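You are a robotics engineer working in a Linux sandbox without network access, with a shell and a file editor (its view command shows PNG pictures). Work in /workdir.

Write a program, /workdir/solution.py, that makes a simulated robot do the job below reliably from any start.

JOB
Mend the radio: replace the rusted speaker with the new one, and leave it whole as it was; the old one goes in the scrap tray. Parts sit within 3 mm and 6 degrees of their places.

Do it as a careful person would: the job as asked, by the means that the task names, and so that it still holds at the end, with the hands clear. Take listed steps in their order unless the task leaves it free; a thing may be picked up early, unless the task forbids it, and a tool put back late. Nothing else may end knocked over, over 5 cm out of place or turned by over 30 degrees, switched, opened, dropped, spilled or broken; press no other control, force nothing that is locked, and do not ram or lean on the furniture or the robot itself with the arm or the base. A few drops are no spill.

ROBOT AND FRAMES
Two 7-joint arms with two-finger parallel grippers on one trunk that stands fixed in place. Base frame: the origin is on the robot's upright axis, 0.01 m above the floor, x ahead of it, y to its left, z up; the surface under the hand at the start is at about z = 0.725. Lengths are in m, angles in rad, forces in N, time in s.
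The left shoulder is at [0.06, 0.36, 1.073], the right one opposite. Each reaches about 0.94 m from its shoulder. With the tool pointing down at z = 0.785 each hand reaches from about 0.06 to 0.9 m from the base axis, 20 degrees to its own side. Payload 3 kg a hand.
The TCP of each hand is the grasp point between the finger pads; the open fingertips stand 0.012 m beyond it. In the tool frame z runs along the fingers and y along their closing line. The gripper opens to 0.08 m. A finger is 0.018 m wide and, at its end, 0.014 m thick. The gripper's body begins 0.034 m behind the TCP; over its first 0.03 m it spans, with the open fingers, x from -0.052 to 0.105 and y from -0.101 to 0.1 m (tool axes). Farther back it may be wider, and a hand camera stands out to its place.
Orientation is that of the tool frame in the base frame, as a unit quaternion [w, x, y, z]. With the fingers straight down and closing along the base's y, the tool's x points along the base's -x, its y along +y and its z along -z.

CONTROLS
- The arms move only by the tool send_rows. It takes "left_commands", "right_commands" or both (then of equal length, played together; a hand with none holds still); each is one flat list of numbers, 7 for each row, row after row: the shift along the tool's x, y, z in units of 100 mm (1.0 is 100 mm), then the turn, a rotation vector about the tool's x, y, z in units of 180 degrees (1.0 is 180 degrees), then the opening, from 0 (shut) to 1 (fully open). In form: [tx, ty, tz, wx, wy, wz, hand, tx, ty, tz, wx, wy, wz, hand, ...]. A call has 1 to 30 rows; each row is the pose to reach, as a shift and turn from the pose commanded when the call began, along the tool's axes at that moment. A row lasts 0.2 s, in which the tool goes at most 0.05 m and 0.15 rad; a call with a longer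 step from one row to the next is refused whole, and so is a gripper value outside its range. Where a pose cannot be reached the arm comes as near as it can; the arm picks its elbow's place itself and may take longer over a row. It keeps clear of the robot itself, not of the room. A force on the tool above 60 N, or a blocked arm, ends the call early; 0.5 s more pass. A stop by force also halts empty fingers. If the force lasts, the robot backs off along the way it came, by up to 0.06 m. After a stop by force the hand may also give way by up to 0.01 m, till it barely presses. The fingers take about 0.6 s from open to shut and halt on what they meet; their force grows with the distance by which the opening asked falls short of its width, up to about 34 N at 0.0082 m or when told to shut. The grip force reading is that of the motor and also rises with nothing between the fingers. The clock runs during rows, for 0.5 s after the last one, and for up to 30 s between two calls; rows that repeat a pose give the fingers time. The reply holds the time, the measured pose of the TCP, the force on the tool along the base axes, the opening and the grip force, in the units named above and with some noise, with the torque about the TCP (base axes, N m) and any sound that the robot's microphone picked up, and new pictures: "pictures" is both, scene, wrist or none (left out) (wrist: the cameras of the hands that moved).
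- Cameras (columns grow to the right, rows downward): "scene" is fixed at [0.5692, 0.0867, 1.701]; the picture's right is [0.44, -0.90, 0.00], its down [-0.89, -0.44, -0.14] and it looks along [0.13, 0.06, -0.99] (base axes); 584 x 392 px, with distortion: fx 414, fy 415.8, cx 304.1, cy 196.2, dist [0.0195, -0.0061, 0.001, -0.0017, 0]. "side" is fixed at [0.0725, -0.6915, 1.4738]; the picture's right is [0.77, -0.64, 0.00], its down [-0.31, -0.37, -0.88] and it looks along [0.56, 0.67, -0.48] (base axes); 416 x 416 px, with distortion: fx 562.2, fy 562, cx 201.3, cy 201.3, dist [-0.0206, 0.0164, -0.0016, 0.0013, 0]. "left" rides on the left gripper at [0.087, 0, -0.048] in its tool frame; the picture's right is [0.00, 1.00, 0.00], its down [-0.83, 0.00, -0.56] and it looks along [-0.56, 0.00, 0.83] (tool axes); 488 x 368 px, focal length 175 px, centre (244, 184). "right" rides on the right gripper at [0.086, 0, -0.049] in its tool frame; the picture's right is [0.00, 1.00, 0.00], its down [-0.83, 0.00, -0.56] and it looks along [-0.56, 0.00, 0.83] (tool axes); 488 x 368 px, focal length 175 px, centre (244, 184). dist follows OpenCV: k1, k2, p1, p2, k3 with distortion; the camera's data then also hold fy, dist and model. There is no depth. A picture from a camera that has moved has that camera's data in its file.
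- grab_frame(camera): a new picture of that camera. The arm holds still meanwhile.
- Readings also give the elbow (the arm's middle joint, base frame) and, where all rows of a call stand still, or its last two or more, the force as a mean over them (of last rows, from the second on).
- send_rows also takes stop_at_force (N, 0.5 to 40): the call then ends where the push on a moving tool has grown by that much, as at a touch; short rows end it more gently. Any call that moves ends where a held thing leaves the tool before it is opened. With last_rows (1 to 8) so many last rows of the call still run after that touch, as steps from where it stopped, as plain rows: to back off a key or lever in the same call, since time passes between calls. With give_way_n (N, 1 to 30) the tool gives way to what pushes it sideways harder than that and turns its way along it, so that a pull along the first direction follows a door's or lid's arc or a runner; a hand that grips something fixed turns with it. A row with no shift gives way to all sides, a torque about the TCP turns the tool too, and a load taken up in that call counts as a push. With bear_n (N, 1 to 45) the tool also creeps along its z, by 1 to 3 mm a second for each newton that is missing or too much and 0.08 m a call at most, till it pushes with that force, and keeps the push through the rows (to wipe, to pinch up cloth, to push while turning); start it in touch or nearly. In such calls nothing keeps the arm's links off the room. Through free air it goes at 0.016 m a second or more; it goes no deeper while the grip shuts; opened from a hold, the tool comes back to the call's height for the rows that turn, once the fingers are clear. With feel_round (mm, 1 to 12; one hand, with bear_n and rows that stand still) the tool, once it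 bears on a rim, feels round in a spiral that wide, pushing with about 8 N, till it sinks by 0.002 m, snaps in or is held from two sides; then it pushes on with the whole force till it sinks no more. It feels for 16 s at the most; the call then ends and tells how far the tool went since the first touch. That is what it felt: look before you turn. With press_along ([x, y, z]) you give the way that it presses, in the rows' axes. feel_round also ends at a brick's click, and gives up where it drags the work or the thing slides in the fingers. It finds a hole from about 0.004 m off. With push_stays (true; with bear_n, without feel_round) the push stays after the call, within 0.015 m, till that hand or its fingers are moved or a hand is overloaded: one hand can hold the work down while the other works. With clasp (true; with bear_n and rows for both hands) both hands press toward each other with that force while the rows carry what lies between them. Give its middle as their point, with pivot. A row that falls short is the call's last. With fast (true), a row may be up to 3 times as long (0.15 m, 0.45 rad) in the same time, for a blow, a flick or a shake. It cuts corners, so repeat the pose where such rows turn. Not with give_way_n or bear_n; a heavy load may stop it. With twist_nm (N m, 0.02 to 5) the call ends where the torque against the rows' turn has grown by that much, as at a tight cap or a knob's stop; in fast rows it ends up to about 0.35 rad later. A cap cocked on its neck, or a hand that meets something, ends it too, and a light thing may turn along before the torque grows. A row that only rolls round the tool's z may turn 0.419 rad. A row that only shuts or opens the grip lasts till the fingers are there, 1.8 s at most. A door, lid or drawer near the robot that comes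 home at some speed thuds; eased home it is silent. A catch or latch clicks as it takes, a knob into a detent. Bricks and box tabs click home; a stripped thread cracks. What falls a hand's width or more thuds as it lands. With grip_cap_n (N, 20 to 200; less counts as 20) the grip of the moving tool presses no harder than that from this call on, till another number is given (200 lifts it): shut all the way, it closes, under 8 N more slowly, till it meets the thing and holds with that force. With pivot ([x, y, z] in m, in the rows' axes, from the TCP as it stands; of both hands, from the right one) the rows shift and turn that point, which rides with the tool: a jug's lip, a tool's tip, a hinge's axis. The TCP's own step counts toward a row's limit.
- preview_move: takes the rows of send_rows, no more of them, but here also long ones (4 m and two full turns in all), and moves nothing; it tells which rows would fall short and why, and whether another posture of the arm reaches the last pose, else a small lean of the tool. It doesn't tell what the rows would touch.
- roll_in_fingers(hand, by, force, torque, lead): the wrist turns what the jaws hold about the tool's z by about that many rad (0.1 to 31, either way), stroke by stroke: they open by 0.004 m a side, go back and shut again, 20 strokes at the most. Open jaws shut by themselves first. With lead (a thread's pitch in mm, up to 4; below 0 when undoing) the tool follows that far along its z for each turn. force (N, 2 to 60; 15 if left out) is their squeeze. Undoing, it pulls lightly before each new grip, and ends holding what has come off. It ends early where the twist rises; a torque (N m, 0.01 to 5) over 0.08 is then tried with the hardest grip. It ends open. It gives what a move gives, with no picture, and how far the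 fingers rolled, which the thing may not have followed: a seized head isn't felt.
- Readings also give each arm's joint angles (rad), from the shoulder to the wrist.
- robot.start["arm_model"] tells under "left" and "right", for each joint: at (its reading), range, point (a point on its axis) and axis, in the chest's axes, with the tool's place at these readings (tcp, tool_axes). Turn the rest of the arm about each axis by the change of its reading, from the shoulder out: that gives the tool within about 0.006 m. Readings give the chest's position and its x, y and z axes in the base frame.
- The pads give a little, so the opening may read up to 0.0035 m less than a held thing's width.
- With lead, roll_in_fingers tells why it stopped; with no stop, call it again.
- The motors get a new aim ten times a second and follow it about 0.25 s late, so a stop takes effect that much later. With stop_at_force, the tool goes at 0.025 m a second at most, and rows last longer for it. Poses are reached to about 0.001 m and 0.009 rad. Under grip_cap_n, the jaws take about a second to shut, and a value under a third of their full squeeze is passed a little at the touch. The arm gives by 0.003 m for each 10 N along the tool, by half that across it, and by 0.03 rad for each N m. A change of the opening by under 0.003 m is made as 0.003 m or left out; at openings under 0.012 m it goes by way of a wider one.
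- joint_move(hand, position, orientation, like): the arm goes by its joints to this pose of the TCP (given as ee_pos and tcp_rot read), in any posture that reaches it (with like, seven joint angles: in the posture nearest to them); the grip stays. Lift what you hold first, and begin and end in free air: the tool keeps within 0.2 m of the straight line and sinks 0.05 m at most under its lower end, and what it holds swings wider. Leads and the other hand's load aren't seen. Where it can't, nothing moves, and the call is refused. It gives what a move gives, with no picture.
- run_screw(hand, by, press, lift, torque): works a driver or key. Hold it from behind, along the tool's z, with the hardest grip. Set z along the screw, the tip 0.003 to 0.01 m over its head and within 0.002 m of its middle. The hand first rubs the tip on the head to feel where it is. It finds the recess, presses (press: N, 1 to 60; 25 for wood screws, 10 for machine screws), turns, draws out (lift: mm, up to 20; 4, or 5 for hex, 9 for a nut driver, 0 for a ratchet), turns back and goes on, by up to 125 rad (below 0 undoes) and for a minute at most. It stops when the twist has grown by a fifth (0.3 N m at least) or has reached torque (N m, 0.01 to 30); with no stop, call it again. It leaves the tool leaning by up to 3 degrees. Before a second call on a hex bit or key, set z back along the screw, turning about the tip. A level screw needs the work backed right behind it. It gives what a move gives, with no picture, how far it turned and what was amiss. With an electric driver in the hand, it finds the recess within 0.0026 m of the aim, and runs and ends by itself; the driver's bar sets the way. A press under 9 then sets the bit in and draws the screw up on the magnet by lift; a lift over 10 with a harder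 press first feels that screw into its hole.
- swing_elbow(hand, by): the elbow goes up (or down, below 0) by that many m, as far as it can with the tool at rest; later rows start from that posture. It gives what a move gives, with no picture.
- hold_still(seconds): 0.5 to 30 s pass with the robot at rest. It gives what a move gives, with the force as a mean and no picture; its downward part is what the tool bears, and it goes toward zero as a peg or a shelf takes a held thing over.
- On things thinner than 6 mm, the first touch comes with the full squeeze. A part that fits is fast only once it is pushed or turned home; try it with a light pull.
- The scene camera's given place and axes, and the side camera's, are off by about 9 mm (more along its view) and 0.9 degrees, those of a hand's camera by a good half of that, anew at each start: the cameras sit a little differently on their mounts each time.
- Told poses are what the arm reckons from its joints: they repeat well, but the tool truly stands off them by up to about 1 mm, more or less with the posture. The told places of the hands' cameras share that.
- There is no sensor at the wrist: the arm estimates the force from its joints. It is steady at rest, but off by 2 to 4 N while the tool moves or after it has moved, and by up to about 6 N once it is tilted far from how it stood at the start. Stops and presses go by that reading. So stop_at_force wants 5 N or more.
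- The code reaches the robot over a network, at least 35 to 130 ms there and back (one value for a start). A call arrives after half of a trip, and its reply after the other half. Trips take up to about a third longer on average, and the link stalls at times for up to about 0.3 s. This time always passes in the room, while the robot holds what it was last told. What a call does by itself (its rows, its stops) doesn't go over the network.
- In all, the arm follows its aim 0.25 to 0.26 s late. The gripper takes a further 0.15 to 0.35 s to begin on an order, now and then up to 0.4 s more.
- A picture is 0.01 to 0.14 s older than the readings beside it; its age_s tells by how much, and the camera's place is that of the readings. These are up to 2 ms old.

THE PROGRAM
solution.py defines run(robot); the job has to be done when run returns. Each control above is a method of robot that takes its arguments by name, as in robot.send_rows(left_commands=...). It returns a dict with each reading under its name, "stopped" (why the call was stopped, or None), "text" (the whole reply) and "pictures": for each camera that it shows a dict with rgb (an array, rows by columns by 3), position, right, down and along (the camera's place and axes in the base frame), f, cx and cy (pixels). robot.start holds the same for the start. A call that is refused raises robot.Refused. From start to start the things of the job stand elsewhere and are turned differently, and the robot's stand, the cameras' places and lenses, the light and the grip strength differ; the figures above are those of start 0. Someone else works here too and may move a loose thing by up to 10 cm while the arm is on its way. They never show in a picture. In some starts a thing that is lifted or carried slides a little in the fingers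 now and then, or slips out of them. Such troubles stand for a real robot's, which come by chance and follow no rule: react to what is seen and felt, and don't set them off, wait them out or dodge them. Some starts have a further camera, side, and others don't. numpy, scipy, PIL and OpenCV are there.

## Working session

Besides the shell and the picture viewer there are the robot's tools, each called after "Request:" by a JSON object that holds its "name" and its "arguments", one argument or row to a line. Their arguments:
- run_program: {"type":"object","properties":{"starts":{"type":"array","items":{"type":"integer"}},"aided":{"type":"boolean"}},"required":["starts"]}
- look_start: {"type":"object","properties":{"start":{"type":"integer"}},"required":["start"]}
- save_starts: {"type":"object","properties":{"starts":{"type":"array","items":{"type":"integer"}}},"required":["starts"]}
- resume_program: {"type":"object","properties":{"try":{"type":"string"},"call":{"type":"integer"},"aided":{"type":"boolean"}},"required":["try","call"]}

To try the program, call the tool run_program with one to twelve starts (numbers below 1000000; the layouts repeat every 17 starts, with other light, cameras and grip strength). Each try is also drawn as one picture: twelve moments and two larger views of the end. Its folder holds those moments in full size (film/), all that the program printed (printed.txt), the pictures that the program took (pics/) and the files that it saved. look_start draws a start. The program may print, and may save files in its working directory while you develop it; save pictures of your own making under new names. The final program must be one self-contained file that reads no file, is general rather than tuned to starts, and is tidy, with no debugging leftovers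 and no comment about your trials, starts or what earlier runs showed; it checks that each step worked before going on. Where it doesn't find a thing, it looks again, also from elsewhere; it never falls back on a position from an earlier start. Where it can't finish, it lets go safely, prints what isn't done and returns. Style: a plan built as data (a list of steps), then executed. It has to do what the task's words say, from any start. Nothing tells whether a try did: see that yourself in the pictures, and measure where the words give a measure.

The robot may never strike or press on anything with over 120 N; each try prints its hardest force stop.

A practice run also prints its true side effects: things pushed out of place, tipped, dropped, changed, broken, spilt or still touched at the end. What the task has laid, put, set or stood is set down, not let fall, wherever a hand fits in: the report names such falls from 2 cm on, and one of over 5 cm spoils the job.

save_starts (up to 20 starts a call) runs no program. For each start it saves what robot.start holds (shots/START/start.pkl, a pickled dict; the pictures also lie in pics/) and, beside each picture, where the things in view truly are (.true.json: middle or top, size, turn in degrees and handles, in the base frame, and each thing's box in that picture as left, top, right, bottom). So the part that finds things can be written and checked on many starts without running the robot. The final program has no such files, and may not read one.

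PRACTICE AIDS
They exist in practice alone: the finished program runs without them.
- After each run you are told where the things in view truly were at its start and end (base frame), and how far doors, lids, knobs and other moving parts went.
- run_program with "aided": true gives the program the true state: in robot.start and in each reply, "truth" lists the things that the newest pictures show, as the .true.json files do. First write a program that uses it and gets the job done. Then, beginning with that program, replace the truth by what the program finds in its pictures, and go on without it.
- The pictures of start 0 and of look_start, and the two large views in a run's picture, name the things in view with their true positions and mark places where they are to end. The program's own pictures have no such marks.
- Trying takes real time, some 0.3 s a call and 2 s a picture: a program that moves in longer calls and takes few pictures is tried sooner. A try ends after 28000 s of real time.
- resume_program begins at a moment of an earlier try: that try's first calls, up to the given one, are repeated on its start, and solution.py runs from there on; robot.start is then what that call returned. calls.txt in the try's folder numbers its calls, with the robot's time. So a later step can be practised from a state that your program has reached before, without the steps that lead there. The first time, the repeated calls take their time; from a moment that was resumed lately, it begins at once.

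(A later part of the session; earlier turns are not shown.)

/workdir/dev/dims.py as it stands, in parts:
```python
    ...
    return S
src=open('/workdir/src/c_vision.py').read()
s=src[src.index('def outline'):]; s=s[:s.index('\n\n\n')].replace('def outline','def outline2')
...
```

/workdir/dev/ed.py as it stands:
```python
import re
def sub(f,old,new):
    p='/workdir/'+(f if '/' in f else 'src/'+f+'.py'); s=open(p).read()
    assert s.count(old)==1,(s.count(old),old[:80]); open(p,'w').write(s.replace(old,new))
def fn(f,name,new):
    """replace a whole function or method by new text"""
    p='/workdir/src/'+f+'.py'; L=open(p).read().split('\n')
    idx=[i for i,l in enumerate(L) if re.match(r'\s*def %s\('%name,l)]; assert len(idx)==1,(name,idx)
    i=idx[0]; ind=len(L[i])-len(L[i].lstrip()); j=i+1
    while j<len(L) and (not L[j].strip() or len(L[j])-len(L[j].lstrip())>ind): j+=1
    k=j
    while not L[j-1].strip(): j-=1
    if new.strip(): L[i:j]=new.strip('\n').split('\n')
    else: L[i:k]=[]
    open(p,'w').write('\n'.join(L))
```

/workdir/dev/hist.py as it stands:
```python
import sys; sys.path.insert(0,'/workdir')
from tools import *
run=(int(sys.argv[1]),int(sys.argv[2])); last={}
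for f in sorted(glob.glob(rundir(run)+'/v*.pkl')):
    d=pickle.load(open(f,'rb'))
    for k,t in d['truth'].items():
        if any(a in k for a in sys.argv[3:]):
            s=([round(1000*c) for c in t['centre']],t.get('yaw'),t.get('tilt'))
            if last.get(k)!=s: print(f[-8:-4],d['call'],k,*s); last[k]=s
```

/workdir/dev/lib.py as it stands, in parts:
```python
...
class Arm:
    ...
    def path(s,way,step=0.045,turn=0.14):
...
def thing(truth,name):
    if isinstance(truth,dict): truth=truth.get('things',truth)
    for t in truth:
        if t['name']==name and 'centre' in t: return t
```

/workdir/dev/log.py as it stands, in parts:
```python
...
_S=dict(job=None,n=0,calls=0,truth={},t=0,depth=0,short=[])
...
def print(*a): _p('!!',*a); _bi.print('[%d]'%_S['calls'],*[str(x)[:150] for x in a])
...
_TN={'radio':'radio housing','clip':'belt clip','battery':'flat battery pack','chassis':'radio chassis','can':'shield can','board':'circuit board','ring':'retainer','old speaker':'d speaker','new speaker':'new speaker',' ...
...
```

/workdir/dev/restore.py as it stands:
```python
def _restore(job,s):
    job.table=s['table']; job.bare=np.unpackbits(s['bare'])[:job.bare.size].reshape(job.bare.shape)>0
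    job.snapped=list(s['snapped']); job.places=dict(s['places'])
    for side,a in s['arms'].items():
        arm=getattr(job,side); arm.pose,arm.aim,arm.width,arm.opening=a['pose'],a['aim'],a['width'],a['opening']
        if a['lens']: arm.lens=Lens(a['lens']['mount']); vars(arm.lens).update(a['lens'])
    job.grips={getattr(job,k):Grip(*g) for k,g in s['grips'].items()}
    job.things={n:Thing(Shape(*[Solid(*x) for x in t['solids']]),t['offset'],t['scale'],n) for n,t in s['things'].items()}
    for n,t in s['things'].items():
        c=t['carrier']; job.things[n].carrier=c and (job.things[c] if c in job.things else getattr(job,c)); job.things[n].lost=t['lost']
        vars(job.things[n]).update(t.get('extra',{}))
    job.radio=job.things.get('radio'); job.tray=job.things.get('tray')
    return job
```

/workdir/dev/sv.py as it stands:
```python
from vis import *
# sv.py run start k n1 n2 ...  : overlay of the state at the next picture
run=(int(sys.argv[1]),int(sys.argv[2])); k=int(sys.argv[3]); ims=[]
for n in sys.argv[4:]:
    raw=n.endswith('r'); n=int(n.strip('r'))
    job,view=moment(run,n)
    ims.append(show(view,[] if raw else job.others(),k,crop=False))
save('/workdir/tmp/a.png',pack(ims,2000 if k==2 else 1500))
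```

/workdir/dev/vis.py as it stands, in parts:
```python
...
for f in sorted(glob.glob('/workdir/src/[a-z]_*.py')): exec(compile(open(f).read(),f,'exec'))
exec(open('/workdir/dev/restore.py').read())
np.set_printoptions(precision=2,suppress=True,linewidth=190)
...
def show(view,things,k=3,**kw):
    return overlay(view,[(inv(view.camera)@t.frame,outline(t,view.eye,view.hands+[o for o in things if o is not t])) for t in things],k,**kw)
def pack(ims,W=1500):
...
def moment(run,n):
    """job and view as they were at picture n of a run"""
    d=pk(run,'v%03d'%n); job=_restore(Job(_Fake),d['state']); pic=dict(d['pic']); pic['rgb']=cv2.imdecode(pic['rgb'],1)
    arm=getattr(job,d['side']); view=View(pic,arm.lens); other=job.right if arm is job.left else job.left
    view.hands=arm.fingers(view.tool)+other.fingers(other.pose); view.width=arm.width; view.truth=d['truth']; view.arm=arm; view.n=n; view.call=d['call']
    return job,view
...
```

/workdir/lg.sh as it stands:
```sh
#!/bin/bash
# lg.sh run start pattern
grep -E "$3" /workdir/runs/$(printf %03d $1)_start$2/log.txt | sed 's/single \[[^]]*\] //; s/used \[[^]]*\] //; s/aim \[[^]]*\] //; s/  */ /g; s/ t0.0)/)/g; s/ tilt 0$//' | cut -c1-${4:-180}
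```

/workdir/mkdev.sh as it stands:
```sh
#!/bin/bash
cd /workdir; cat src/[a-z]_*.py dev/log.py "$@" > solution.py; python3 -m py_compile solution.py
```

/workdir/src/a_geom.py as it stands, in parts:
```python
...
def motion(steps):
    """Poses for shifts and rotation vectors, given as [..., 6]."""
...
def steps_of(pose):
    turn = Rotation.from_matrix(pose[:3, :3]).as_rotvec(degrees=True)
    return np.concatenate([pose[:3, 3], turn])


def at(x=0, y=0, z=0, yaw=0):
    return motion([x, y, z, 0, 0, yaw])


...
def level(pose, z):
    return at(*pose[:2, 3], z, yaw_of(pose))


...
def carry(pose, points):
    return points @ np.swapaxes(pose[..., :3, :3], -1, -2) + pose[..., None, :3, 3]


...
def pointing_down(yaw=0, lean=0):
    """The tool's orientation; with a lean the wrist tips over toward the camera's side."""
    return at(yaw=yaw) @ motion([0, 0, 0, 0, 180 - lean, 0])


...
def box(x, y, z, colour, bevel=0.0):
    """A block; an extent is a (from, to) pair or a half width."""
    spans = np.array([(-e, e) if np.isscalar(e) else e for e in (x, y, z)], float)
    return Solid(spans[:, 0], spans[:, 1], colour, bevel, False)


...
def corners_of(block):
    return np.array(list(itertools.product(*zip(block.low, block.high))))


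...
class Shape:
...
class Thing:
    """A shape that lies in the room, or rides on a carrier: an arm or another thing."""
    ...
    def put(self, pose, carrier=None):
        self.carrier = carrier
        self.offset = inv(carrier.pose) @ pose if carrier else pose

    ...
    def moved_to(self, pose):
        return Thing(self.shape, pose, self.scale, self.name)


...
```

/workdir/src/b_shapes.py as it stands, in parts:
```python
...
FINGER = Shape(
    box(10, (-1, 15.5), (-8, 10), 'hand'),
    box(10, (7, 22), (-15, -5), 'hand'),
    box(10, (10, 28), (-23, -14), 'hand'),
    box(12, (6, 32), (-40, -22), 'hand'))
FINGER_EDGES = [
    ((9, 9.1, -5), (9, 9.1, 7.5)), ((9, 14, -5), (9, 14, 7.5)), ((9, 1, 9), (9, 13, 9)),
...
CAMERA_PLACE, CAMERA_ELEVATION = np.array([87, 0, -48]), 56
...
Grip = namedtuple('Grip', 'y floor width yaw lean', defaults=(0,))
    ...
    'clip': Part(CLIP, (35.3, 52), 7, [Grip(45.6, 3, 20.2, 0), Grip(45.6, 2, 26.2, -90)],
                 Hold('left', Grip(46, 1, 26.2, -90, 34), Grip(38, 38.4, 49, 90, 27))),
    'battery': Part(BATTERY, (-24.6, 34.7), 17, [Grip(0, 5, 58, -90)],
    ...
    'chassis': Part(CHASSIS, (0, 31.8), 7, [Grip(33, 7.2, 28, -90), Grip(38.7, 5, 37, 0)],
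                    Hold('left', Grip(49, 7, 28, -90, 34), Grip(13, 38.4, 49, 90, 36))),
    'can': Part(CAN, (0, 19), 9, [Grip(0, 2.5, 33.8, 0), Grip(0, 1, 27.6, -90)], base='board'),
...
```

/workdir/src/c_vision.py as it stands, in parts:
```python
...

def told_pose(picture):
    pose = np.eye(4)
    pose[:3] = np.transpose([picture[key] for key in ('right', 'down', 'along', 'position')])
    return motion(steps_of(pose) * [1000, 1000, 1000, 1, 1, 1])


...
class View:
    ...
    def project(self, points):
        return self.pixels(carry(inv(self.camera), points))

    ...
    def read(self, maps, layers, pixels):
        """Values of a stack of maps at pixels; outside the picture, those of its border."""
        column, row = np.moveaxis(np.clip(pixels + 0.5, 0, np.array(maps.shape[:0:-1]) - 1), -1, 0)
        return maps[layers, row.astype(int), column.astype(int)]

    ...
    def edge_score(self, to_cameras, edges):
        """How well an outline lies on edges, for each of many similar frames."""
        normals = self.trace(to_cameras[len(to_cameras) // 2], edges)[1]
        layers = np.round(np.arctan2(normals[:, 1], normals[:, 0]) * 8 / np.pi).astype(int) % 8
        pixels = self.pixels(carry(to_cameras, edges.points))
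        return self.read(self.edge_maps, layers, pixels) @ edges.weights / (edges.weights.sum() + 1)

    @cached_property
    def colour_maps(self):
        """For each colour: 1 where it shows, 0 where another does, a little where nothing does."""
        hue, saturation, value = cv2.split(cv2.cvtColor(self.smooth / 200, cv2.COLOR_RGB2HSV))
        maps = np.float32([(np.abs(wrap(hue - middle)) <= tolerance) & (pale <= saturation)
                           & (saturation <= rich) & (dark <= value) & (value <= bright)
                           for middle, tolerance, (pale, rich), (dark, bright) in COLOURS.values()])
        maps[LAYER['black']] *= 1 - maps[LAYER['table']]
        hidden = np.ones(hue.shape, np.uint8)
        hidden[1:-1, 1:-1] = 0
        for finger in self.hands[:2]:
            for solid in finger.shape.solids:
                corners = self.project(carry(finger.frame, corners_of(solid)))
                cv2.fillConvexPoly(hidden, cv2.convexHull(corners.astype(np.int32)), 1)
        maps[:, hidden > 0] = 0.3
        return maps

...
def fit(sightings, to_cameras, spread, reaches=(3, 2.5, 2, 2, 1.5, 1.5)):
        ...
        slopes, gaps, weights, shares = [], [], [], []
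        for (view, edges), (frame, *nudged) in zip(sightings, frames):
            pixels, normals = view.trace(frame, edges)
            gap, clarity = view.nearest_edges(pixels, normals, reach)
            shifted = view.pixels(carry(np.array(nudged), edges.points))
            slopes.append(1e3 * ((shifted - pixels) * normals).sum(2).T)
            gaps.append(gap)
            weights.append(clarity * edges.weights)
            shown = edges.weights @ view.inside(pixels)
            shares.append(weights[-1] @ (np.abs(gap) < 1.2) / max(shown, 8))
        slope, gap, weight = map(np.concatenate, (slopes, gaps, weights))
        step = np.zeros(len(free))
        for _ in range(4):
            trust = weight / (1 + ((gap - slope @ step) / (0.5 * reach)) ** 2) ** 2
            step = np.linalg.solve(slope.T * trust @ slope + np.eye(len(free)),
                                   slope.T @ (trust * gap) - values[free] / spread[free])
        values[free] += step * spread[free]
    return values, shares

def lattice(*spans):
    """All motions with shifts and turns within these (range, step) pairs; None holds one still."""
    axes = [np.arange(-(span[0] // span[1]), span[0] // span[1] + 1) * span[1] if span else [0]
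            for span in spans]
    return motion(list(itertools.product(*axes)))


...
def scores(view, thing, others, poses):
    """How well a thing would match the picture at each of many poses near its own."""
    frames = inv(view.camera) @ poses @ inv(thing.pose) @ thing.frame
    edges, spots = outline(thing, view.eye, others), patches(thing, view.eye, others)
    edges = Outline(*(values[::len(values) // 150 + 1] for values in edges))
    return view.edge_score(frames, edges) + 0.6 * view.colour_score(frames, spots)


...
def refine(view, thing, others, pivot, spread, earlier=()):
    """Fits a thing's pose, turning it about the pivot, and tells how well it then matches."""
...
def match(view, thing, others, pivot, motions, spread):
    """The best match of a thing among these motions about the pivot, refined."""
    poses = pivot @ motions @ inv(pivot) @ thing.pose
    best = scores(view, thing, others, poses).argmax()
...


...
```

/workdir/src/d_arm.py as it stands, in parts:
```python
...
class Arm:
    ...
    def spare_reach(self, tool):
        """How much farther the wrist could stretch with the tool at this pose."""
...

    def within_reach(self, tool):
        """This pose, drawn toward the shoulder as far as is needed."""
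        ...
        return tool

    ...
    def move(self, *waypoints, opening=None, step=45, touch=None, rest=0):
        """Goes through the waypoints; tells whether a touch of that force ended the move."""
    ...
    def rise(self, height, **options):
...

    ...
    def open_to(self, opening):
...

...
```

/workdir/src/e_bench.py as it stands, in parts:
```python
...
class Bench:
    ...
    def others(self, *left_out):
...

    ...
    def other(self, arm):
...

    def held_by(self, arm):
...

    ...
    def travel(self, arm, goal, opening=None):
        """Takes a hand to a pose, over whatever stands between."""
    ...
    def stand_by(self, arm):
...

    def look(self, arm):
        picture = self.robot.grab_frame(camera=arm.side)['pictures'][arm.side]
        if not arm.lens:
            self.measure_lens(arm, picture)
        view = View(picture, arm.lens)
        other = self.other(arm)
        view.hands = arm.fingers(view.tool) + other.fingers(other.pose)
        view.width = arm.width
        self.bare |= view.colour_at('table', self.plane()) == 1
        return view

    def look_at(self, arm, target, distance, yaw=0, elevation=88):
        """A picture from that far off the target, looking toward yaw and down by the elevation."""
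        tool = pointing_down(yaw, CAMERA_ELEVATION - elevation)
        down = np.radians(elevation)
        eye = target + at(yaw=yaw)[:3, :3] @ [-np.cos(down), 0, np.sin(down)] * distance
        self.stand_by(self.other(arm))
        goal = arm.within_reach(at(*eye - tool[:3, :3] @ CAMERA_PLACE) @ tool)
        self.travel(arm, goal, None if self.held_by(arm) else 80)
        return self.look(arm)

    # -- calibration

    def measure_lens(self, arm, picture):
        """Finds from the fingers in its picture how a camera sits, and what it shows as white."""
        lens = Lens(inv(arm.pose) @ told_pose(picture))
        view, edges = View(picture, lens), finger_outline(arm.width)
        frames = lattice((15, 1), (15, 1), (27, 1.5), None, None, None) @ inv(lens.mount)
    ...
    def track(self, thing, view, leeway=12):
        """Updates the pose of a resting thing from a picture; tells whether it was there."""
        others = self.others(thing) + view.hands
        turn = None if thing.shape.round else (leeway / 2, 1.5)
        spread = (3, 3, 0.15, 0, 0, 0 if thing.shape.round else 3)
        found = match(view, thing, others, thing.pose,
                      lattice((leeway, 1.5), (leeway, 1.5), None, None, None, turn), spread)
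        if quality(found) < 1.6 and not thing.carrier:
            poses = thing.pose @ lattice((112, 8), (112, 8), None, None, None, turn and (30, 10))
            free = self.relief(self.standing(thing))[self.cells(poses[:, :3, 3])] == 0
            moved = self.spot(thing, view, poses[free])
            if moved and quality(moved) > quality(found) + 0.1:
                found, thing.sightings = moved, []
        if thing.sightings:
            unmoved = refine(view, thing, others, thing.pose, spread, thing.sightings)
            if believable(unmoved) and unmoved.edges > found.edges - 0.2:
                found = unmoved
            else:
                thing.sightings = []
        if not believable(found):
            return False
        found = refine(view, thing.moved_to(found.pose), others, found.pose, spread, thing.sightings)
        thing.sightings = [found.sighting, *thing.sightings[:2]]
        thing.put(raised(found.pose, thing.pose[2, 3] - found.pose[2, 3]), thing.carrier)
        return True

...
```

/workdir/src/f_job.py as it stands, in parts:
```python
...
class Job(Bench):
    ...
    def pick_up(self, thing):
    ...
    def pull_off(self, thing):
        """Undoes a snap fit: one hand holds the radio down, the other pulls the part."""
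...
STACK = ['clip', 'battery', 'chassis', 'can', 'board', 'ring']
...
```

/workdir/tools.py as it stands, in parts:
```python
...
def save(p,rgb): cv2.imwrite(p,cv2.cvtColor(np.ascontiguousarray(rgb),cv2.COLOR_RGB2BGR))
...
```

```bash
cd /workdir && cat > dev/sink.py <<'E'
import sys,re,glob
for d in sorted(sum([glob.glob('/workdir/runs/%03d_*'%int(r)) for r in sys.argv[1:]],[])):
    out=[];z0={};best={}
    for l in open(d+'/moves.txt'):
        m=re.match(r'(\d+) (\w+) (\w+) \d+ (\w+) (\w+) .*pose \((\S+) (\S+) (\S+) .*F (\S+) (\S+) (\S+) w (\S+)',l)
        if not m: continue
        s=m[2]; z=float(m[8])
        if m[5]=='True': z0[s]=z,float(m[12])
        if m[3]=='strain' and float(m[11])>5: best[s]=(z0[s][0]-z,float(m[11]),float(m[12])-z0[s][1])
        if m[3]=='pull_off' and s in best: out.append('%s %.1f@%.0f dw%.1f end%.0f'%(s[0],*best.pop(s),float(m[11])))
    print(d[-7:],' | '.join(out))
E
python3 dev/sink.py 29; ./lg.sh 29 106 'STEP|can|board' | awk '$1>=300 && $1<=420' | cut -c1-150 | head -50
```

```text
tart103 r 0.9@13 dw0.0 end-1 | l 0.4@32 dw0.0 end-1
tart104 r 1.4@30 dw-0.3 end1 | l 0.2@32 dw0.0 end-2 | r 1.7@30 dw0.0 end1
tart106 r 2.8@53 dw0.0 end-0 | l 0.3@52 dw0.0 end0 | r 1.1@19 dw0.1 end0
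tart108 r 1.4@24 dw-0.2 end2 | l -0.1@25 dw0.0 end0 | r 1.2@22 dw-0.1 end0
tart109 r 0.8@13 dw0.0 end-2 | l 0.3@33 dw0.0 end-2 | r 3.0@52 dw0.0 end-1
tart110 r 1.7@26 dw0.0 end1 | l 0.3@53 dw0.0 end-1 | r 1.7@37 dw0.0 end-0
tart111 r 1.7@32 dw0.0 end-2 | l 0.4@33 dw0.0 end-2 | r 1.2@22 dw-0.3 end-3
tart114 r 1.8@38 dw0.0 end-2 | l 0.4@46 dw0.0 end-0 | r 2.5@50 dw0.5 end-21
 300 held v55 can wide [-0.95 0.02 -1.75] e1.00 c0.82 e1.00 c0.86 TRUE d[-0.3 -0.7 0. ] yaw-0.6
 313 !! lower_into can False touch at [-0.2 0.01 9.09 -0.33 -0.14 0.18]
 315 held v56 can wide [-1.19 0.95 -2.41] e0.89 c0.84 e0.88 c0.87 TRUE d[ 0.1 0. -0. ] yaw-0.0
 321 !! lower_into can False touch at [ 0.36 -0.48 9.22 0.12 -0.04 0.23]
 323 let_go can (644.3 311.0 742.3 y-6.4) held at [ 0. 0. 0.2 -0.1 -0.17 0. ] push 1.2
 326 track v57 can True (643.7 311.4 742.3 y-6.0) joint [-0.58 0.32 0.37] e0.98 c0.83 e0.98 c0.84 TRUE d[-0.3 -0.6 -0.2] yaw+0.0
 328 track v58 can True (643.6 311.4 742.3 y-6.1) joint [-0.15 0.06 -0.09] e1.00 c0.87 e1.00 c0.87 TRUE d[-0.4 -0.6 -0.2] yaw-0.1
 331 still v59 can True e0.83 c0.78 TRUE d[-0.4 -0.6 -0.2] yaw-0.1
 333 grasp can left (0, 2.5, 33.8, 0, 0) dw -0.3 off [ 0.3 -0.1 -0.02]
 336 held v60 can wide [-2.16 1.41 -2.71] e0.87 c0.75 e0.85 c0.82 TRUE d[-0.2 -0.4 -0.7] yaw-0.1
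 341 !! lower_into can False touch at [ 0.13 -0.38 9.4 -0.09 -0.26 -0.09]
 343 held v61 can wide [-1.24 1.17 -2.29] e0.88 c0.76 e0.86 c0.81 TRUE d[ 0.1 0.3 -0. ] yaw+0.2
 352 !! lower_into can False touch at [-0.47 0.11 9.56 -0.09 -0.28 -0.19]
 354 let_go can (644.4 311.3 742.3 y-6.3) held at [ 0. 0. 0.44 -0.1 -0.05 0. ] push 2.3
 357 track v62 can True (645.0 310.7 742.3 y-6.0) joint [ 0.65 -0.51 0.29] e0.98 c0.82 e0.98 c0.82 TRUE d[-0. -0.3 -0.2] yaw+0.0
 359 track v63 can True (644.8 310.8 742.3 y-5.6) joint [-0.23 0.08 0.41] e0.95 c0.79 e0.95 c0.79 TRUE d[-0.2 -0.2 -0.2] yaw+0.4
 363 still v64 can True e0.87 c0.65 TRUE d[-0.2 -0.2 -0.2] yaw+0.4
 365 grasp can left (0, 1, 27.6, -90, 0) dw -0.1 off [ 0.02 0.37 -0.31]
 368 let_go can (644.5 311.6 742.3 y-6.1) held at [ 0. 0. 0.1 0.02 -0.17 -0. ] push 0.4
 371 track v65 can True (642.7 310.4 742.3 y-6.0) joint [-1.74 -1.42 0.03] e0.69 c0.49 e0.86 c0.60 TRUE d[-1.3 -0.6 -0.2] yaw-0.0
 373 track v66 can True (642.9 310.8 742.3 y-6.1) joint [ 0.21 0.42 -0.02] e0.86 c0.80 e0.87 c0.80 TRUE d[-1.1 -0.2 -0.2] yaw-0.1
 376 still v67 can True e0.88 c0.66 TRUE d[-1.1 -0.2 -0.2] yaw-0.1
 378 grasp can left (0, 1, 27.6, -90, 0) dw -0.1 off [ 0.66 0.65 -0.11]
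 381 let_go can (644.9 311.5 742.3 y-6.1) held at [ 0. 0. -0. 0.09 -0.32 -0. ] push 1.6
 384 track v68 can True (643.3 311.3 742.3 y-5.6) joint [-1.55 -0.33 0.47] e0.71 c0.50 e0.85 c0.60 TRUE d[-0.7 -0.7 -0.2] yaw+0.4
 386 track v69 can True (643.3 311.8 742.3 y-6.0) joint [ 0.01 0.51 -0.39] e0.97 c0.86 e0.97 c0.86 TRUE d[-0.7 -0.2 -0.2] yaw+0.0
 389 still v70 can True e0.96 c0.73 TRUE d[-0.7 -0.2 -0.2] yaw+0.0
 391 grasp can left (0, 2.5, 33.8, 0, 0) dw -0.3 off [-0.4 0.36 0.08]
 394 held v71 can wide [-1.03 0.13 -1.57] e0.90 c0.81 e0.99 c0.84 TRUE d[-0.1 0.1 -0.3] yaw+0.1 tilt 1
 404 !! lower_into can False touch at [ 1.13 -0.31 9.31 0.14 -0.14 0.13]
 406 held v72 can wide [-1.16 1.06 -2.31] e0.99 c0.84 e0.88 c0.86 TRUE d[ 0.3 0.3 -0.5] yaw-0.0
 412 !! lower_into can False touch at [ 0.67 0.15 9.41 0.03 -0.16 0.08]
 414 let_go can (644.4 311.8 742.3 y-6.1) held at [ 0. -0. 0.39 -0.1 0.06 -0. ] push 1.7
 417 track v73 can True (644.6 311.2 742.3 y-6.0) joint [ 0.33 -0.54 0.08] e0.98 c0.82 e0.98 c0.82 TRUE d[-0.4 0.2 -0.2] yaw-0.0
 419 track v74 can True (644.3 311.3 742.3 y-5.9) joint [-0.31 0.04 0.12] e0.92 c0.76 e0.92 c0.76 TRUE d[-0.7 0.3 -0.2] yaw+0.1
```

```bash
cd /workdir && ./lg.sh 29 106 '.' | awk '$1>=270 && $1<=315' | cut -c1-150 ; ./lg.sh 29 106 '.' | awk '$1>=1015 && $1<=1035' | cut -c1-150;  python3 dev/hist.py 29 106 board | tail -12;  python3 dev/hist.py 29 106 'shield' | tail -2; cd dev; python3 sv.py 29 106 2 55 56r
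```

```text
 270 track v49 board True (757.0 559.0 742.3 y-6.3) joint [-0.07 -0.01 0.04] e0.97 c0.90 e0.97 c0.92 TRUE d[-0. 0. -0.3] yaw-0.3
 273 settle left 1 [ 0.58 -0.26 0.4 -0.21 0.36 -0.26] spare 75
 274 still v50 board True e0.88 c0.85 TRUE d[-0. 0. -0.3] yaw-0.3
 276 grasp board left (0, 3, 28.2, 0, 0) dw -0.8 off [ 0.59 -0.16 -0.43]
 279 held v51 board wide [-0.82 0.47 0.75] e0.88 c0.82 e0.91 c0.85 TRUE d[-0.3 0. -0.4] yaw-0.1
 279 track v51 radio True (684.4 112.4 742.3 y-5.7) joint [ 0.07 -0.19 -0.01] e0.94 c0.76 e0.94 c0.76 TRUE d[0.4 0. 0.1] yaw+0.3
 285 settle left 4 [ 0.13 0.36 -0.26 0.18 0.05 0.13] spare 133
 286 lower_into board True touch at [ 0.09 -0.04 0.04 0.06 0.06 -0.33]
 286 let_go board (684.4 112.4 759.5 y-5.7) held at [ 0.09 -0.04 0.04 0.06 0.06 -0.33] push 4.3
 290 track v52 radio True (685.0 116.7 742.3 y-5.6) joint [0.14 4.36 0.11] e0.28 c0.26 e0.73 c0.73 TRUE d[-0.1 5.4 0.1] yaw+0.4
 290 track v52 board True (684.0 111.8 759.5 y-5.8) joint [-0.46 -4.92 -0.14] e0.84 c0.84 e0.84 c0.86 TRUE d[ 0. -0.2 -0.1] yaw+0.2
 290 == STEP put in can t=454 real 366 cpu 16
 292 track v53 can True (619.3 248.3 742.3 y-6.7) joint [-0.39 -0.05 -0.39] e0.98 c0.86 e0.98 c0.86 TRUE d[-0.7 -0.7 -0.2] yaw+0.3
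 294 settle left 0 [ 0.12 0.51 -0.1 -0.34 0.13 0.03] spare 227
 295 still v54 can True e0.89 c0.77 TRUE d[-0.7 -0.7 -0.2] yaw+0.3
 297 grasp can left (0, 2.5, 33.8, 0, 0) dw -0.0 off [-0.54 0.08 -0.22]
 300 held v55 can wide [-0.95 0.02 -1.75] e1.00 c0.82 e1.00 c0.86 TRUE d[-0.3 -0.7 0. ] yaw-0.6
 300 track v55 radio True (684.4 112.2 742.3 y-5.7) joint [-0.16 -4.53 -0.07] e0.60 c0.75 e0.87 c0.76 TRUE d[-0.6 0.9 0.1] yaw+0.3
 311 settle left 9 [-0.04 -0.12 -0.6 -0.33 0.14 0.18] spare 131
 313 !! lower_into can False touch at [-0.2 0.01 9.09 -0.33 -0.14 0.18]
 315 held v56 can wide [-1.19 0.95 -2.41] e0.89 c0.84 e0.88 c0.87 TRUE d[ 0.1 0. -0. ] yaw-0.0
 315 track v56 radio True (684.6 111.4 742.3 y-5.8) joint [ 0.28 -0.74 -0.09] e0.89 c0.72 e0.89 c0.72 TRUE d[-0.3 0.1 0.1] yaw+0.2
1016 let_go can (645.0 311.5 742.3 y-6.5) held at [ 0. -0. 0. 0. -0.01 -0. ] push 1.8
1019 track v183 can True (643.7 311.4 742.3 y-6.0) joint [-1.23 -0.22 0.47] e0.83 c0.55 e0.85 c0.57 TRUE d[-0.3 -0.6 -0.2] yaw-0.0
1021 track v184 can True (643.9 311.8 742.3 y-5.9) joint [0.11 0.33 0.17] e1.00 c0.83 e1.00 c0.83 TRUE d[-0.1 -0.2 -0.2] yaw+0.1
1023 settle left 0 [ 0.16 0.45 0.3 -0.33 0.25 -0.34] spare 212
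1024 still v185 can True e0.91 c0.75 TRUE d[-0.1 -0.2 -0.2] yaw+0.1
1026 grasp can left (0, 2.5, 33.8, 0, 0) dw -0.3 off [0.13 0.15 0.08]
1029 held v186 can wide [-2.02 1.31 -2.67] e0.91 c0.66 e0.89 c0.69 TRUE d[ 0.3 0.4 -0.7] yaw+0.4
1029 track v186 radio True (714.8 96.4 742.3 y-5.3) joint [ 0.19 -0.28 -0.01] e0.87 c0.78 e0.86 c0.78 TRUE d[-0.6 1.1 0.1] yaw-0.3
1035 settle left 4 [ 0.24 -0.19 0.01 0.03 0.36 -0.28] spare 96
v155 853 circuit board [708, 99, 765] -96.0 0
v160 887 circuit board [709, 99, 765] -96.0 0
v161 896 circuit board [710, 98, 765] -96.0 0
v162 907 circuit board [711, 98, 765] -96.0 0
v166 925 circuit board [711, 97, 765] -96.0 0
v167 934 circuit board [712, 97, 765] -96.0 0
v171 951 circuit board [713, 96, 765] -96.0 0
v172 963 circuit board [713, 95, 765] -96.0 0
v179 996 circuit board [714, 95, 765] -95.0 0
v180 1006 circuit board [714, 94, 765] -95.0 0
v187 1040 circuit board [715, 86, 765] -95.0 0
v192 1065 circuit board [716, 86, 765] -95.0 0
v186 1029 shield can [713, 91, 824] -96.0 0
v187 1040 shield can [714, 86, 767] -95.0 0
```

View /workdir/tmp/a.png

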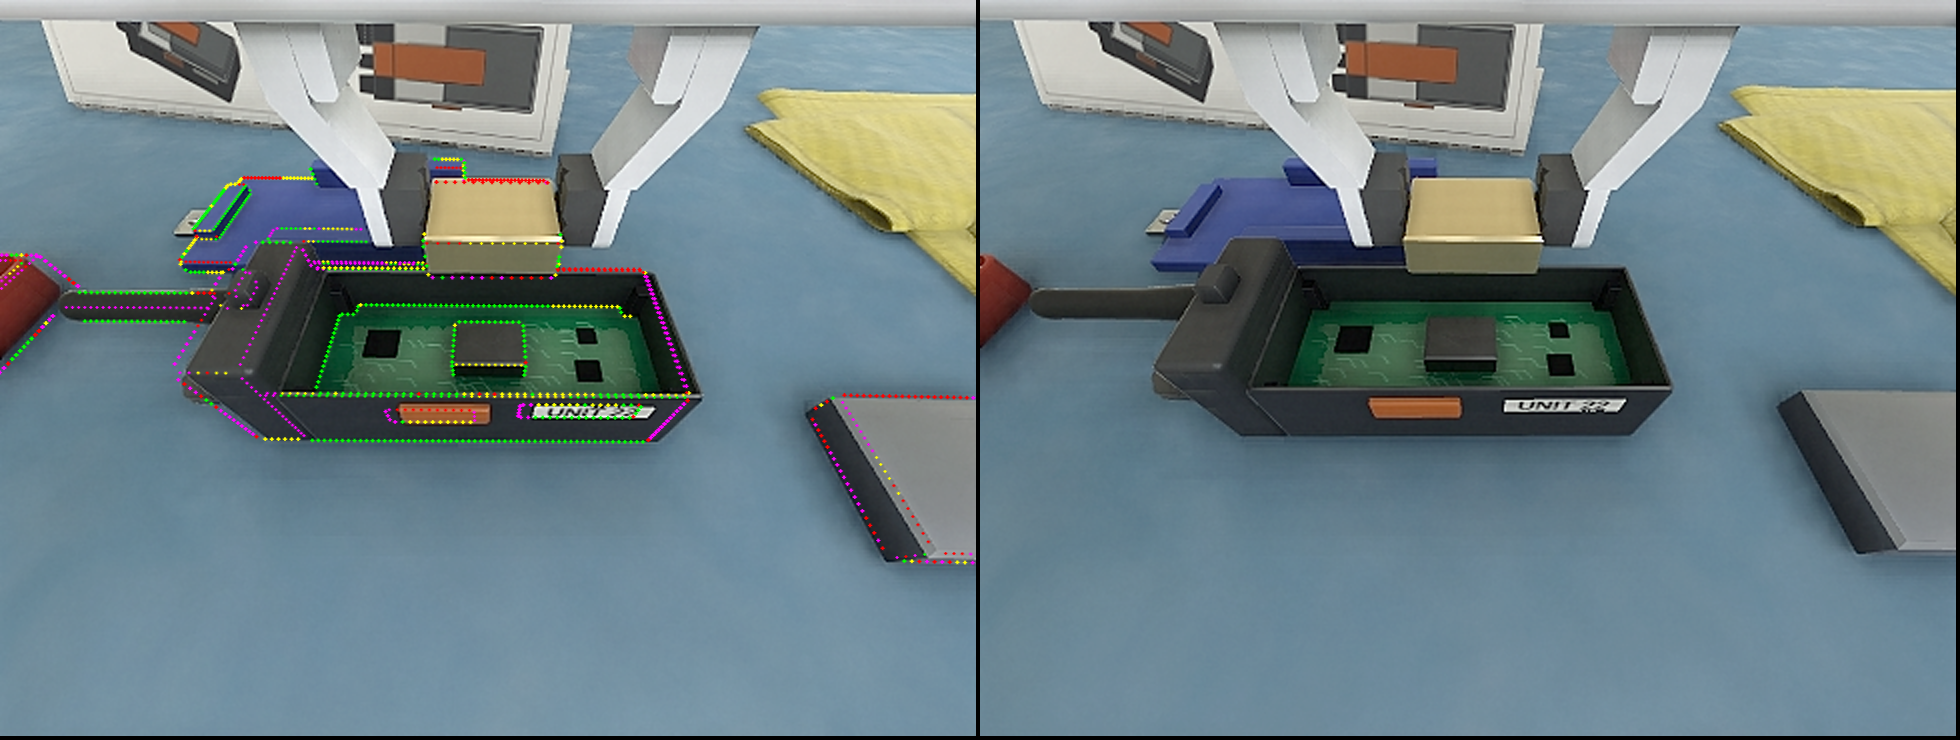

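```bash
cd /workdir && ./lg.sh 29 111 '.' | awk '$1>=440 && $1<=460' | cut -c1-150 ; ./lg.sh 29 111 'radio \(.* s |v(9|10|11) '; cd dev; cat > sv2.py <<'E'
from vis import *
ims=[]
for a in sys.argv[2:]:
    r,s,n=a.split(':'); raw=n.endswith('r'); job,view=moment((int(r),int(s)),int(n.strip('r')))
    ims.append(show(view,[] if raw else job.others(),int(sys.argv[1]),crop=False))
save('/workdir/tmp/a.png',pack(ims,2000))
E
python3 sv2.py 2 29:106:52 29:111:79
```

```text
 440 still v76 radio True e0.78 c0.79 TRUE d[-0.7 0.1 -0.1] yaw-0.3
 442 grasp radio left (42, 23, 64, -90, 0) dw -0.2 off [0.57 0.36 0.02]
 445 held v77 radio wide [-0.05 -0.24 0.52] e0.49 c0.50 e0.51 c0.48 TRUE d[-0.2 0.3 0.3] yaw-0.4
 449 settle left 2 [ 0.12 0.17 0.28 0.07 0.1 -0.24] spare 23
 450 lower_into radio True touch at [-0.22 -0.32 0.08 -0.03 0.02 -0.24]
 450 let_go radio (815.8 146.5 749.1 y-7.6) held at [-0.22 -0.32 0.08 -0.03 0.02 -0.24] push 0.9
 454 track v78 radio False (815.8 146.5 749.1 y-7.6) joint [ 0. 0. -0.] e0.45 c0.22 TRUE d[-0.6 0.3 -0.1] yaw+0.4
 456 found radio (816.7 146.8 741.1 y-8.3) e0.46 c0.59 e0.91 c0.82 e0.26 c0.28 TRUE d[ 0.9 0.5 -8.1] yaw-0.3
 456 !! radio to holder: the radio is not in its holder
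 460 track v80 radio True (816.6 142.7 741.1 y-7.9) joint [ 0.43 -4.07 0.43] e0.55 c0.77 e0.56 c0.76 TRUE d[ 0.4 -3.5 -8.1] yaw+0.1
 25 radio (815.6 146.3 749.1 y-7.6) s 0.9776 lens [ 0.7 5.8 -12.1 0.35 -0.14 0.16] TRUE d[-0.8 0.1 -0.1] yaw+0.4
 62 radio (691.9 104.0 741.1 y-7.5) s 0.9772 lens [ 0.55 5.72 -11.9 0.31 -0.02 0.18] TRUE d[ 0.4 0.8 -0.1] yaw-0.5
 62 track v9 radio True (815.8 146.5 749.1 y-7.6) joint [ 0.13 0.21 -0. ] e0.86 c0.83 e0.86 c0.81 TRUE d[124.4 43.3 7.9] yaw-0.6
 62 track v10 radio True (815.8 146.5 749.1 y-7.6) joint [ 0.04 -0.05 0.03] e0.86 c0.83 e0.86 c0.83 TRUE d[124.4 43.3 7.9] yaw-0.6
 62 track v11 radio False (815.8 146.5 749.1 y-7.6) joint [ 0. 0. -0.] e0.26 c0.06 e0.25 c0.10 TRUE d[124.4 43.3 7.9] yaw-0.6
```

View /workdir/tmp/a.png

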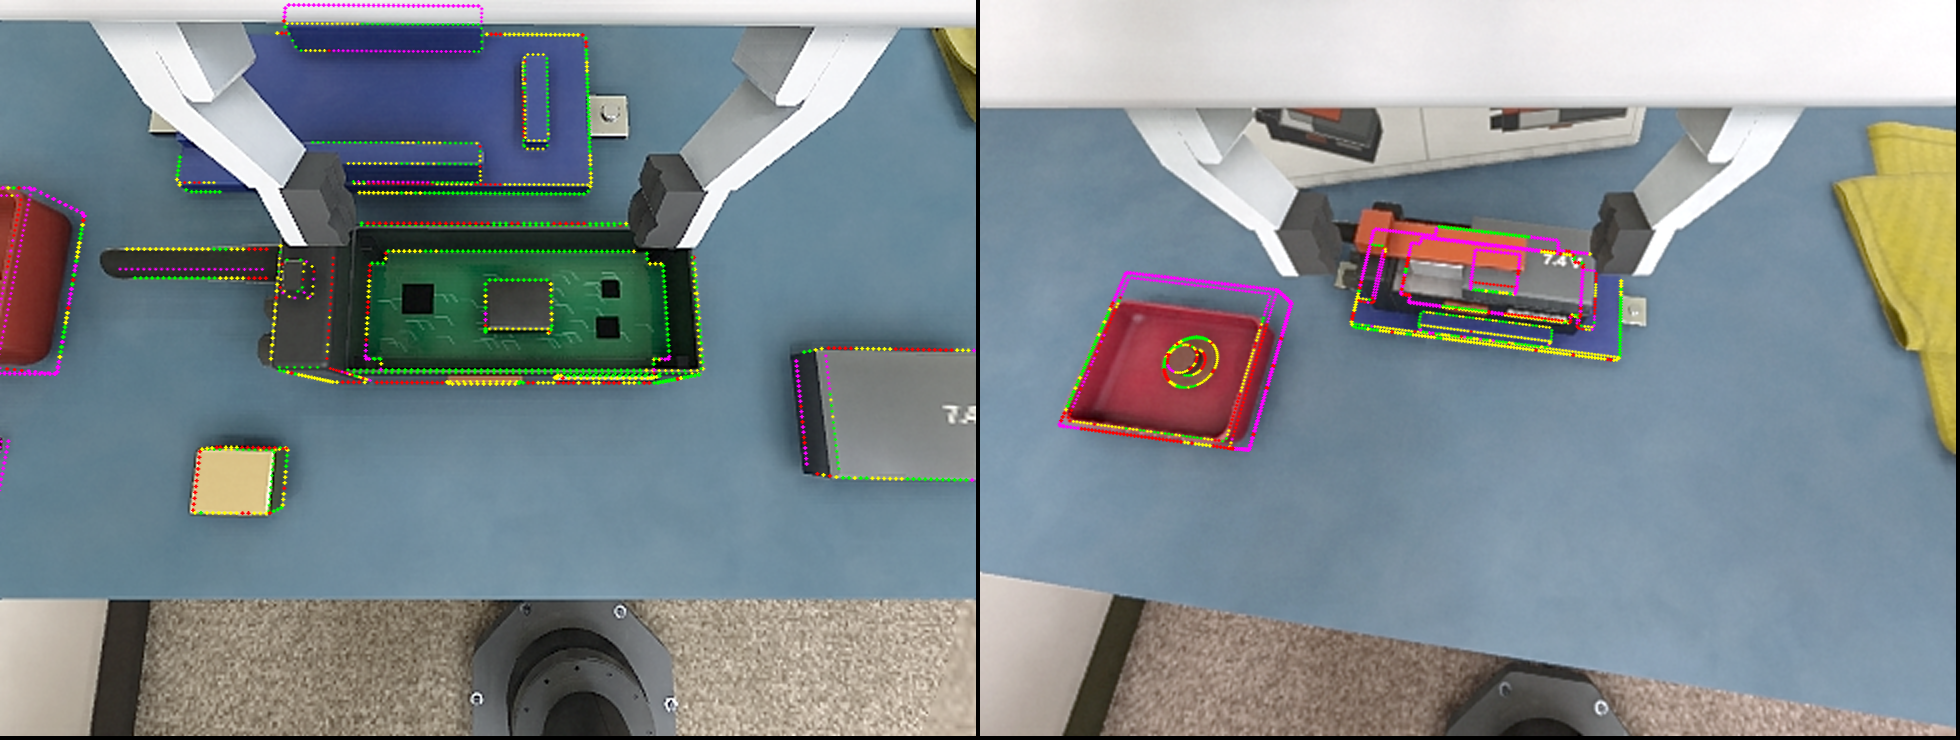

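```bash
cd /workdir && cat > tmp/e.py <<'E'
import sys; sys.path.insert(0,'/workdir/dev')
from ed import *
sub('b_shapes',"Grip(38, 38.4, 49, 90, 27)","Grip(38, 38.4, 40, 90, 27)")
sub('b_shapes',"Grip(13, 38.4, 49, 90, 36)","Grip(13, 38.4, 40, 90, 36)")
sub('b_shapes',"FINGER_EDGES = [","PALM = Shape(box(18, 100, (-70, -35), 'hand'))\nFINGER_EDGES = [")
fn('d_arm','fingers','''
    def hand(self, tool):
        fingers = [Thing(FINGER, tool @ at(yaw=turn) @ at(y=self.width / 2)) for turn in (0, 180)]
        return [*fingers, Thing(PALM, tool)]
''')
sub('e_bench',"arm.fingers(view.tool) + other.fingers(other.pose)","arm.hand(view.tool) + other.hand(other.pose)")
sub('dev/vis.py',"arm.fingers(view.tool)+other.fingers(other.pose)","arm.hand(view.tool)+other.hand(other.pose)")
sub('c_vision','''        for finger in self.hands[:2]:
            for solid in finger.shape.solids:
                corners = self.project(carry(finger.frame, corners_of(solid)))''','''        for piece in self.hands[:3]:
            for solid in piece.shape.solids:
                corners = self.project(carry(piece.frame, corners_of(solid)))''')
fn('e_bench','look_at','''
    def look_at(self, arm, target, distance, yaw=0, elevation=88):
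        """A picture from that far off the target, looking toward yaw and down by the elevation.

        Where the arm doesn't reach that far, it looks less steeply.
        """
        for down in range(elevation, 49, -2):
            tool = pointing_down(yaw, CAMERA_ELEVATION - down)
            eye = target - (at(yaw=yaw) @ motion([0, 0, 0, 0, down, 0]))[:3, 0] * distance
            goal = at(*eye - tool[:3, :3] @ CAMERA_PLACE) @ tool
            if arm.spare_reach(goal) > 25:
                break
        self.stand_by(self.other(arm))
        self.travel(arm, arm.within_reach(goal), None if self.held_by(arm) else 80)
        return self.look(arm)
''')
fn('c_vision','match','''
def match(view, thing, others, pivot, motions, spread, tries=1):
    """The best match of a thing among these motions about the pivot, refined."""
    poses = pivot @ motions @ inv(pivot) @ thing.pose
    merit, found = scores(view, thing, others, poses), []
    for _ in range(tries):
        best = merit.argmax()
        found.append(refine(view, thing.moved_to(poses[best]), others, pivot @ motions[best], spread))
        merit[norm(poses[:, :3, 3] - poses[best, :3, 3], axis=1) < 3.1] = -1
    return max(found, key=quality)
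''')
sub('e_bench',"None, None, None, turn), spread)\n        if quality","None, None, None, turn), spread, 3)\n        if quality")
E
python3 tmp/e.py; cd dev; cat > h2.py <<'E'
from vis import *
job,view=moment((29,106),52); t=job.radio; p=t.pose; others=job.others(t)+view.hands
sp=(3,3,.15,0,0,3)
m=refine(view,t,others,p,sp); print(steps_of(inv(p)@m.pose),m.edges,m.colours)
for k in (1,3):
    m=match(view,t,others,p,lattice((12,1.5),(12,1.5),None,None,None,(6,1.5)),sp,k); print(steps_of(inv(p)@m.pose),m.edges,m.colours)
print(scores(view,t,others,p@lattice(None,(9,1),None,None,None,None)))
job.track(t,view); print(steps_of(inv(p)@t.pose))
E
python3 h2.py
```

```text
[ 0.06 -0.33 -0.09  0.    0.    0.1 ] 0.8685811636997571 0.6850537636331333
[ 0.12  4.31 -0.09  0.    0.    0.12] 0.7287494667968745 0.723848684053672
[ 0.06 -0.33 -0.09  0.    0.    0.1 ] 0.8685811636997571 0.6850537636331333
[0.81 0.81 0.81 0.83 0.87 0.9  0.93 0.95 1.   0.98 0.99 0.96 0.96 0.98 0.97 0.98 0.98 0.95 0.93]
[ 0.1  -0.31  0.    0.    0.    0.11]
```

```bash
cd /workdir && cat > dev/x_drop.py <<'E'

# ---- collect tumbled parts
_rng=np.random.default_rng(int(_tm.time()*1e3)%2**31)
def _tumble(job,thing):
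    arm=thing.carrier; r=job.radio; n=thing.name
    inside=n in('ring','old speaker') or n=='new speaker'
    if n=='battery': xy=(_rng.uniform(-30,40),_rng.uniform(-150,-125))
    elif inside: xy=(_rng.uniform(-10,25),_rng.uniform(15,55) if n=='ring' else _rng.uniform(-50,10))
    else: xy={'clip':(_rng.uniform(0,40),_rng.uniform(120,170)),'chassis':(_rng.uniform(85,130),_rng.uniform(-40,40)),'can':(_rng.uniform(-10,20),_rng.uniform(100,130)),'board':(_rng.uniform(10,80),_rng.uniform(250,400))}[n]
    pose=r.pose@at(*xy,_rng.uniform(55,75))
    job.travel(arm,pose@inv(thing.offset))
    lean=job.grips[arm].lean
    if _rng.random()<.65:
        k=_rng.uniform(-50,-20)-lean if lean else _rng.choice([-1,1])*_rng.uniform(25,45)
        try:
            arm.rise(40 if lean else 10); arm.move(arm.aim@motion([0,0,0,0,-k,0]))
        except Trouble: pass
    arm.open_to(80); where=thing.pose[:3,3].copy(); thing.put(level(thing.pose,job.table)); thing.lost=True
    arm.rise(80); where[2]=job.table+15
    for yaw,e in ((-55,62),(0,86),(55,62)): v=job.look_at(job.left,where,190,yaw,e)
    t=[x for k,x in _S['truth'].items() if k.endswith(_TN[n])]
    print('DROP',n,v.n,t and t[0].get('tilt'))
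def drop(job,name):
    thing=job.things[name]
    if name in job.snapped: job.pull_off(thing)
    elif not isinstance(thing.carrier,Arm): job.pick_up(thing)
    _tumble(job,thing); job.places.pop(name,None)
PLAN=PLAN[:5]+[(drop,n) for n in STACK+['old speaker','new speaker']]
E
cat > tmp/e.py <<'E'
import sys; sys.path.insert(0,'/workdir/dev')
from ed import *
sub('c_vision','''def told_pose(''','''def balanced(weights, normals):
    """Weights under which a long thing's ends count nearly as much as its sides."""
    alike = ((normals @ (normals.T * weights @ normals)) * normals).sum(1)
    return weights / np.sqrt(alike + 4)


def told_pose(''')
sub('c_vision','''        return self.read(self.edge_maps, layers, pixels) @ edges.weights / (edges.weights.sum() + 1)
''','''        weights = balanced(edges.weights, normals)
        return self.read(self.edge_maps, layers, pixels) @ weights / max(weights.sum(), 2)
''')
sub('c_vision','''            shown = edges.weights @ view.inside(pixels)
            shares.append(weights[-1] @ (np.abs(gap) < 1.2) / max(shown, 8))
''','''            shown = balanced(edges.weights * view.inside(pixels), normals)
            shares.append(shown * clarity @ (np.abs(gap) < 1.2) / max(shown.sum(), 2.5))
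''')
E
./mkdev.sh dev/x_drop.py; cp -r src bak/3; python3 tmp/e.py; cd dev; sed -i 's/lat,sp)/lat,sp,3)/g; s/T\[:8\]/T[:6]/; s/F\[-8:\]/F[-4:]/' h1.py; (python3 h1.py > ../tmp/h1.txt 2>&1 &)
```

```text
(no output)
```

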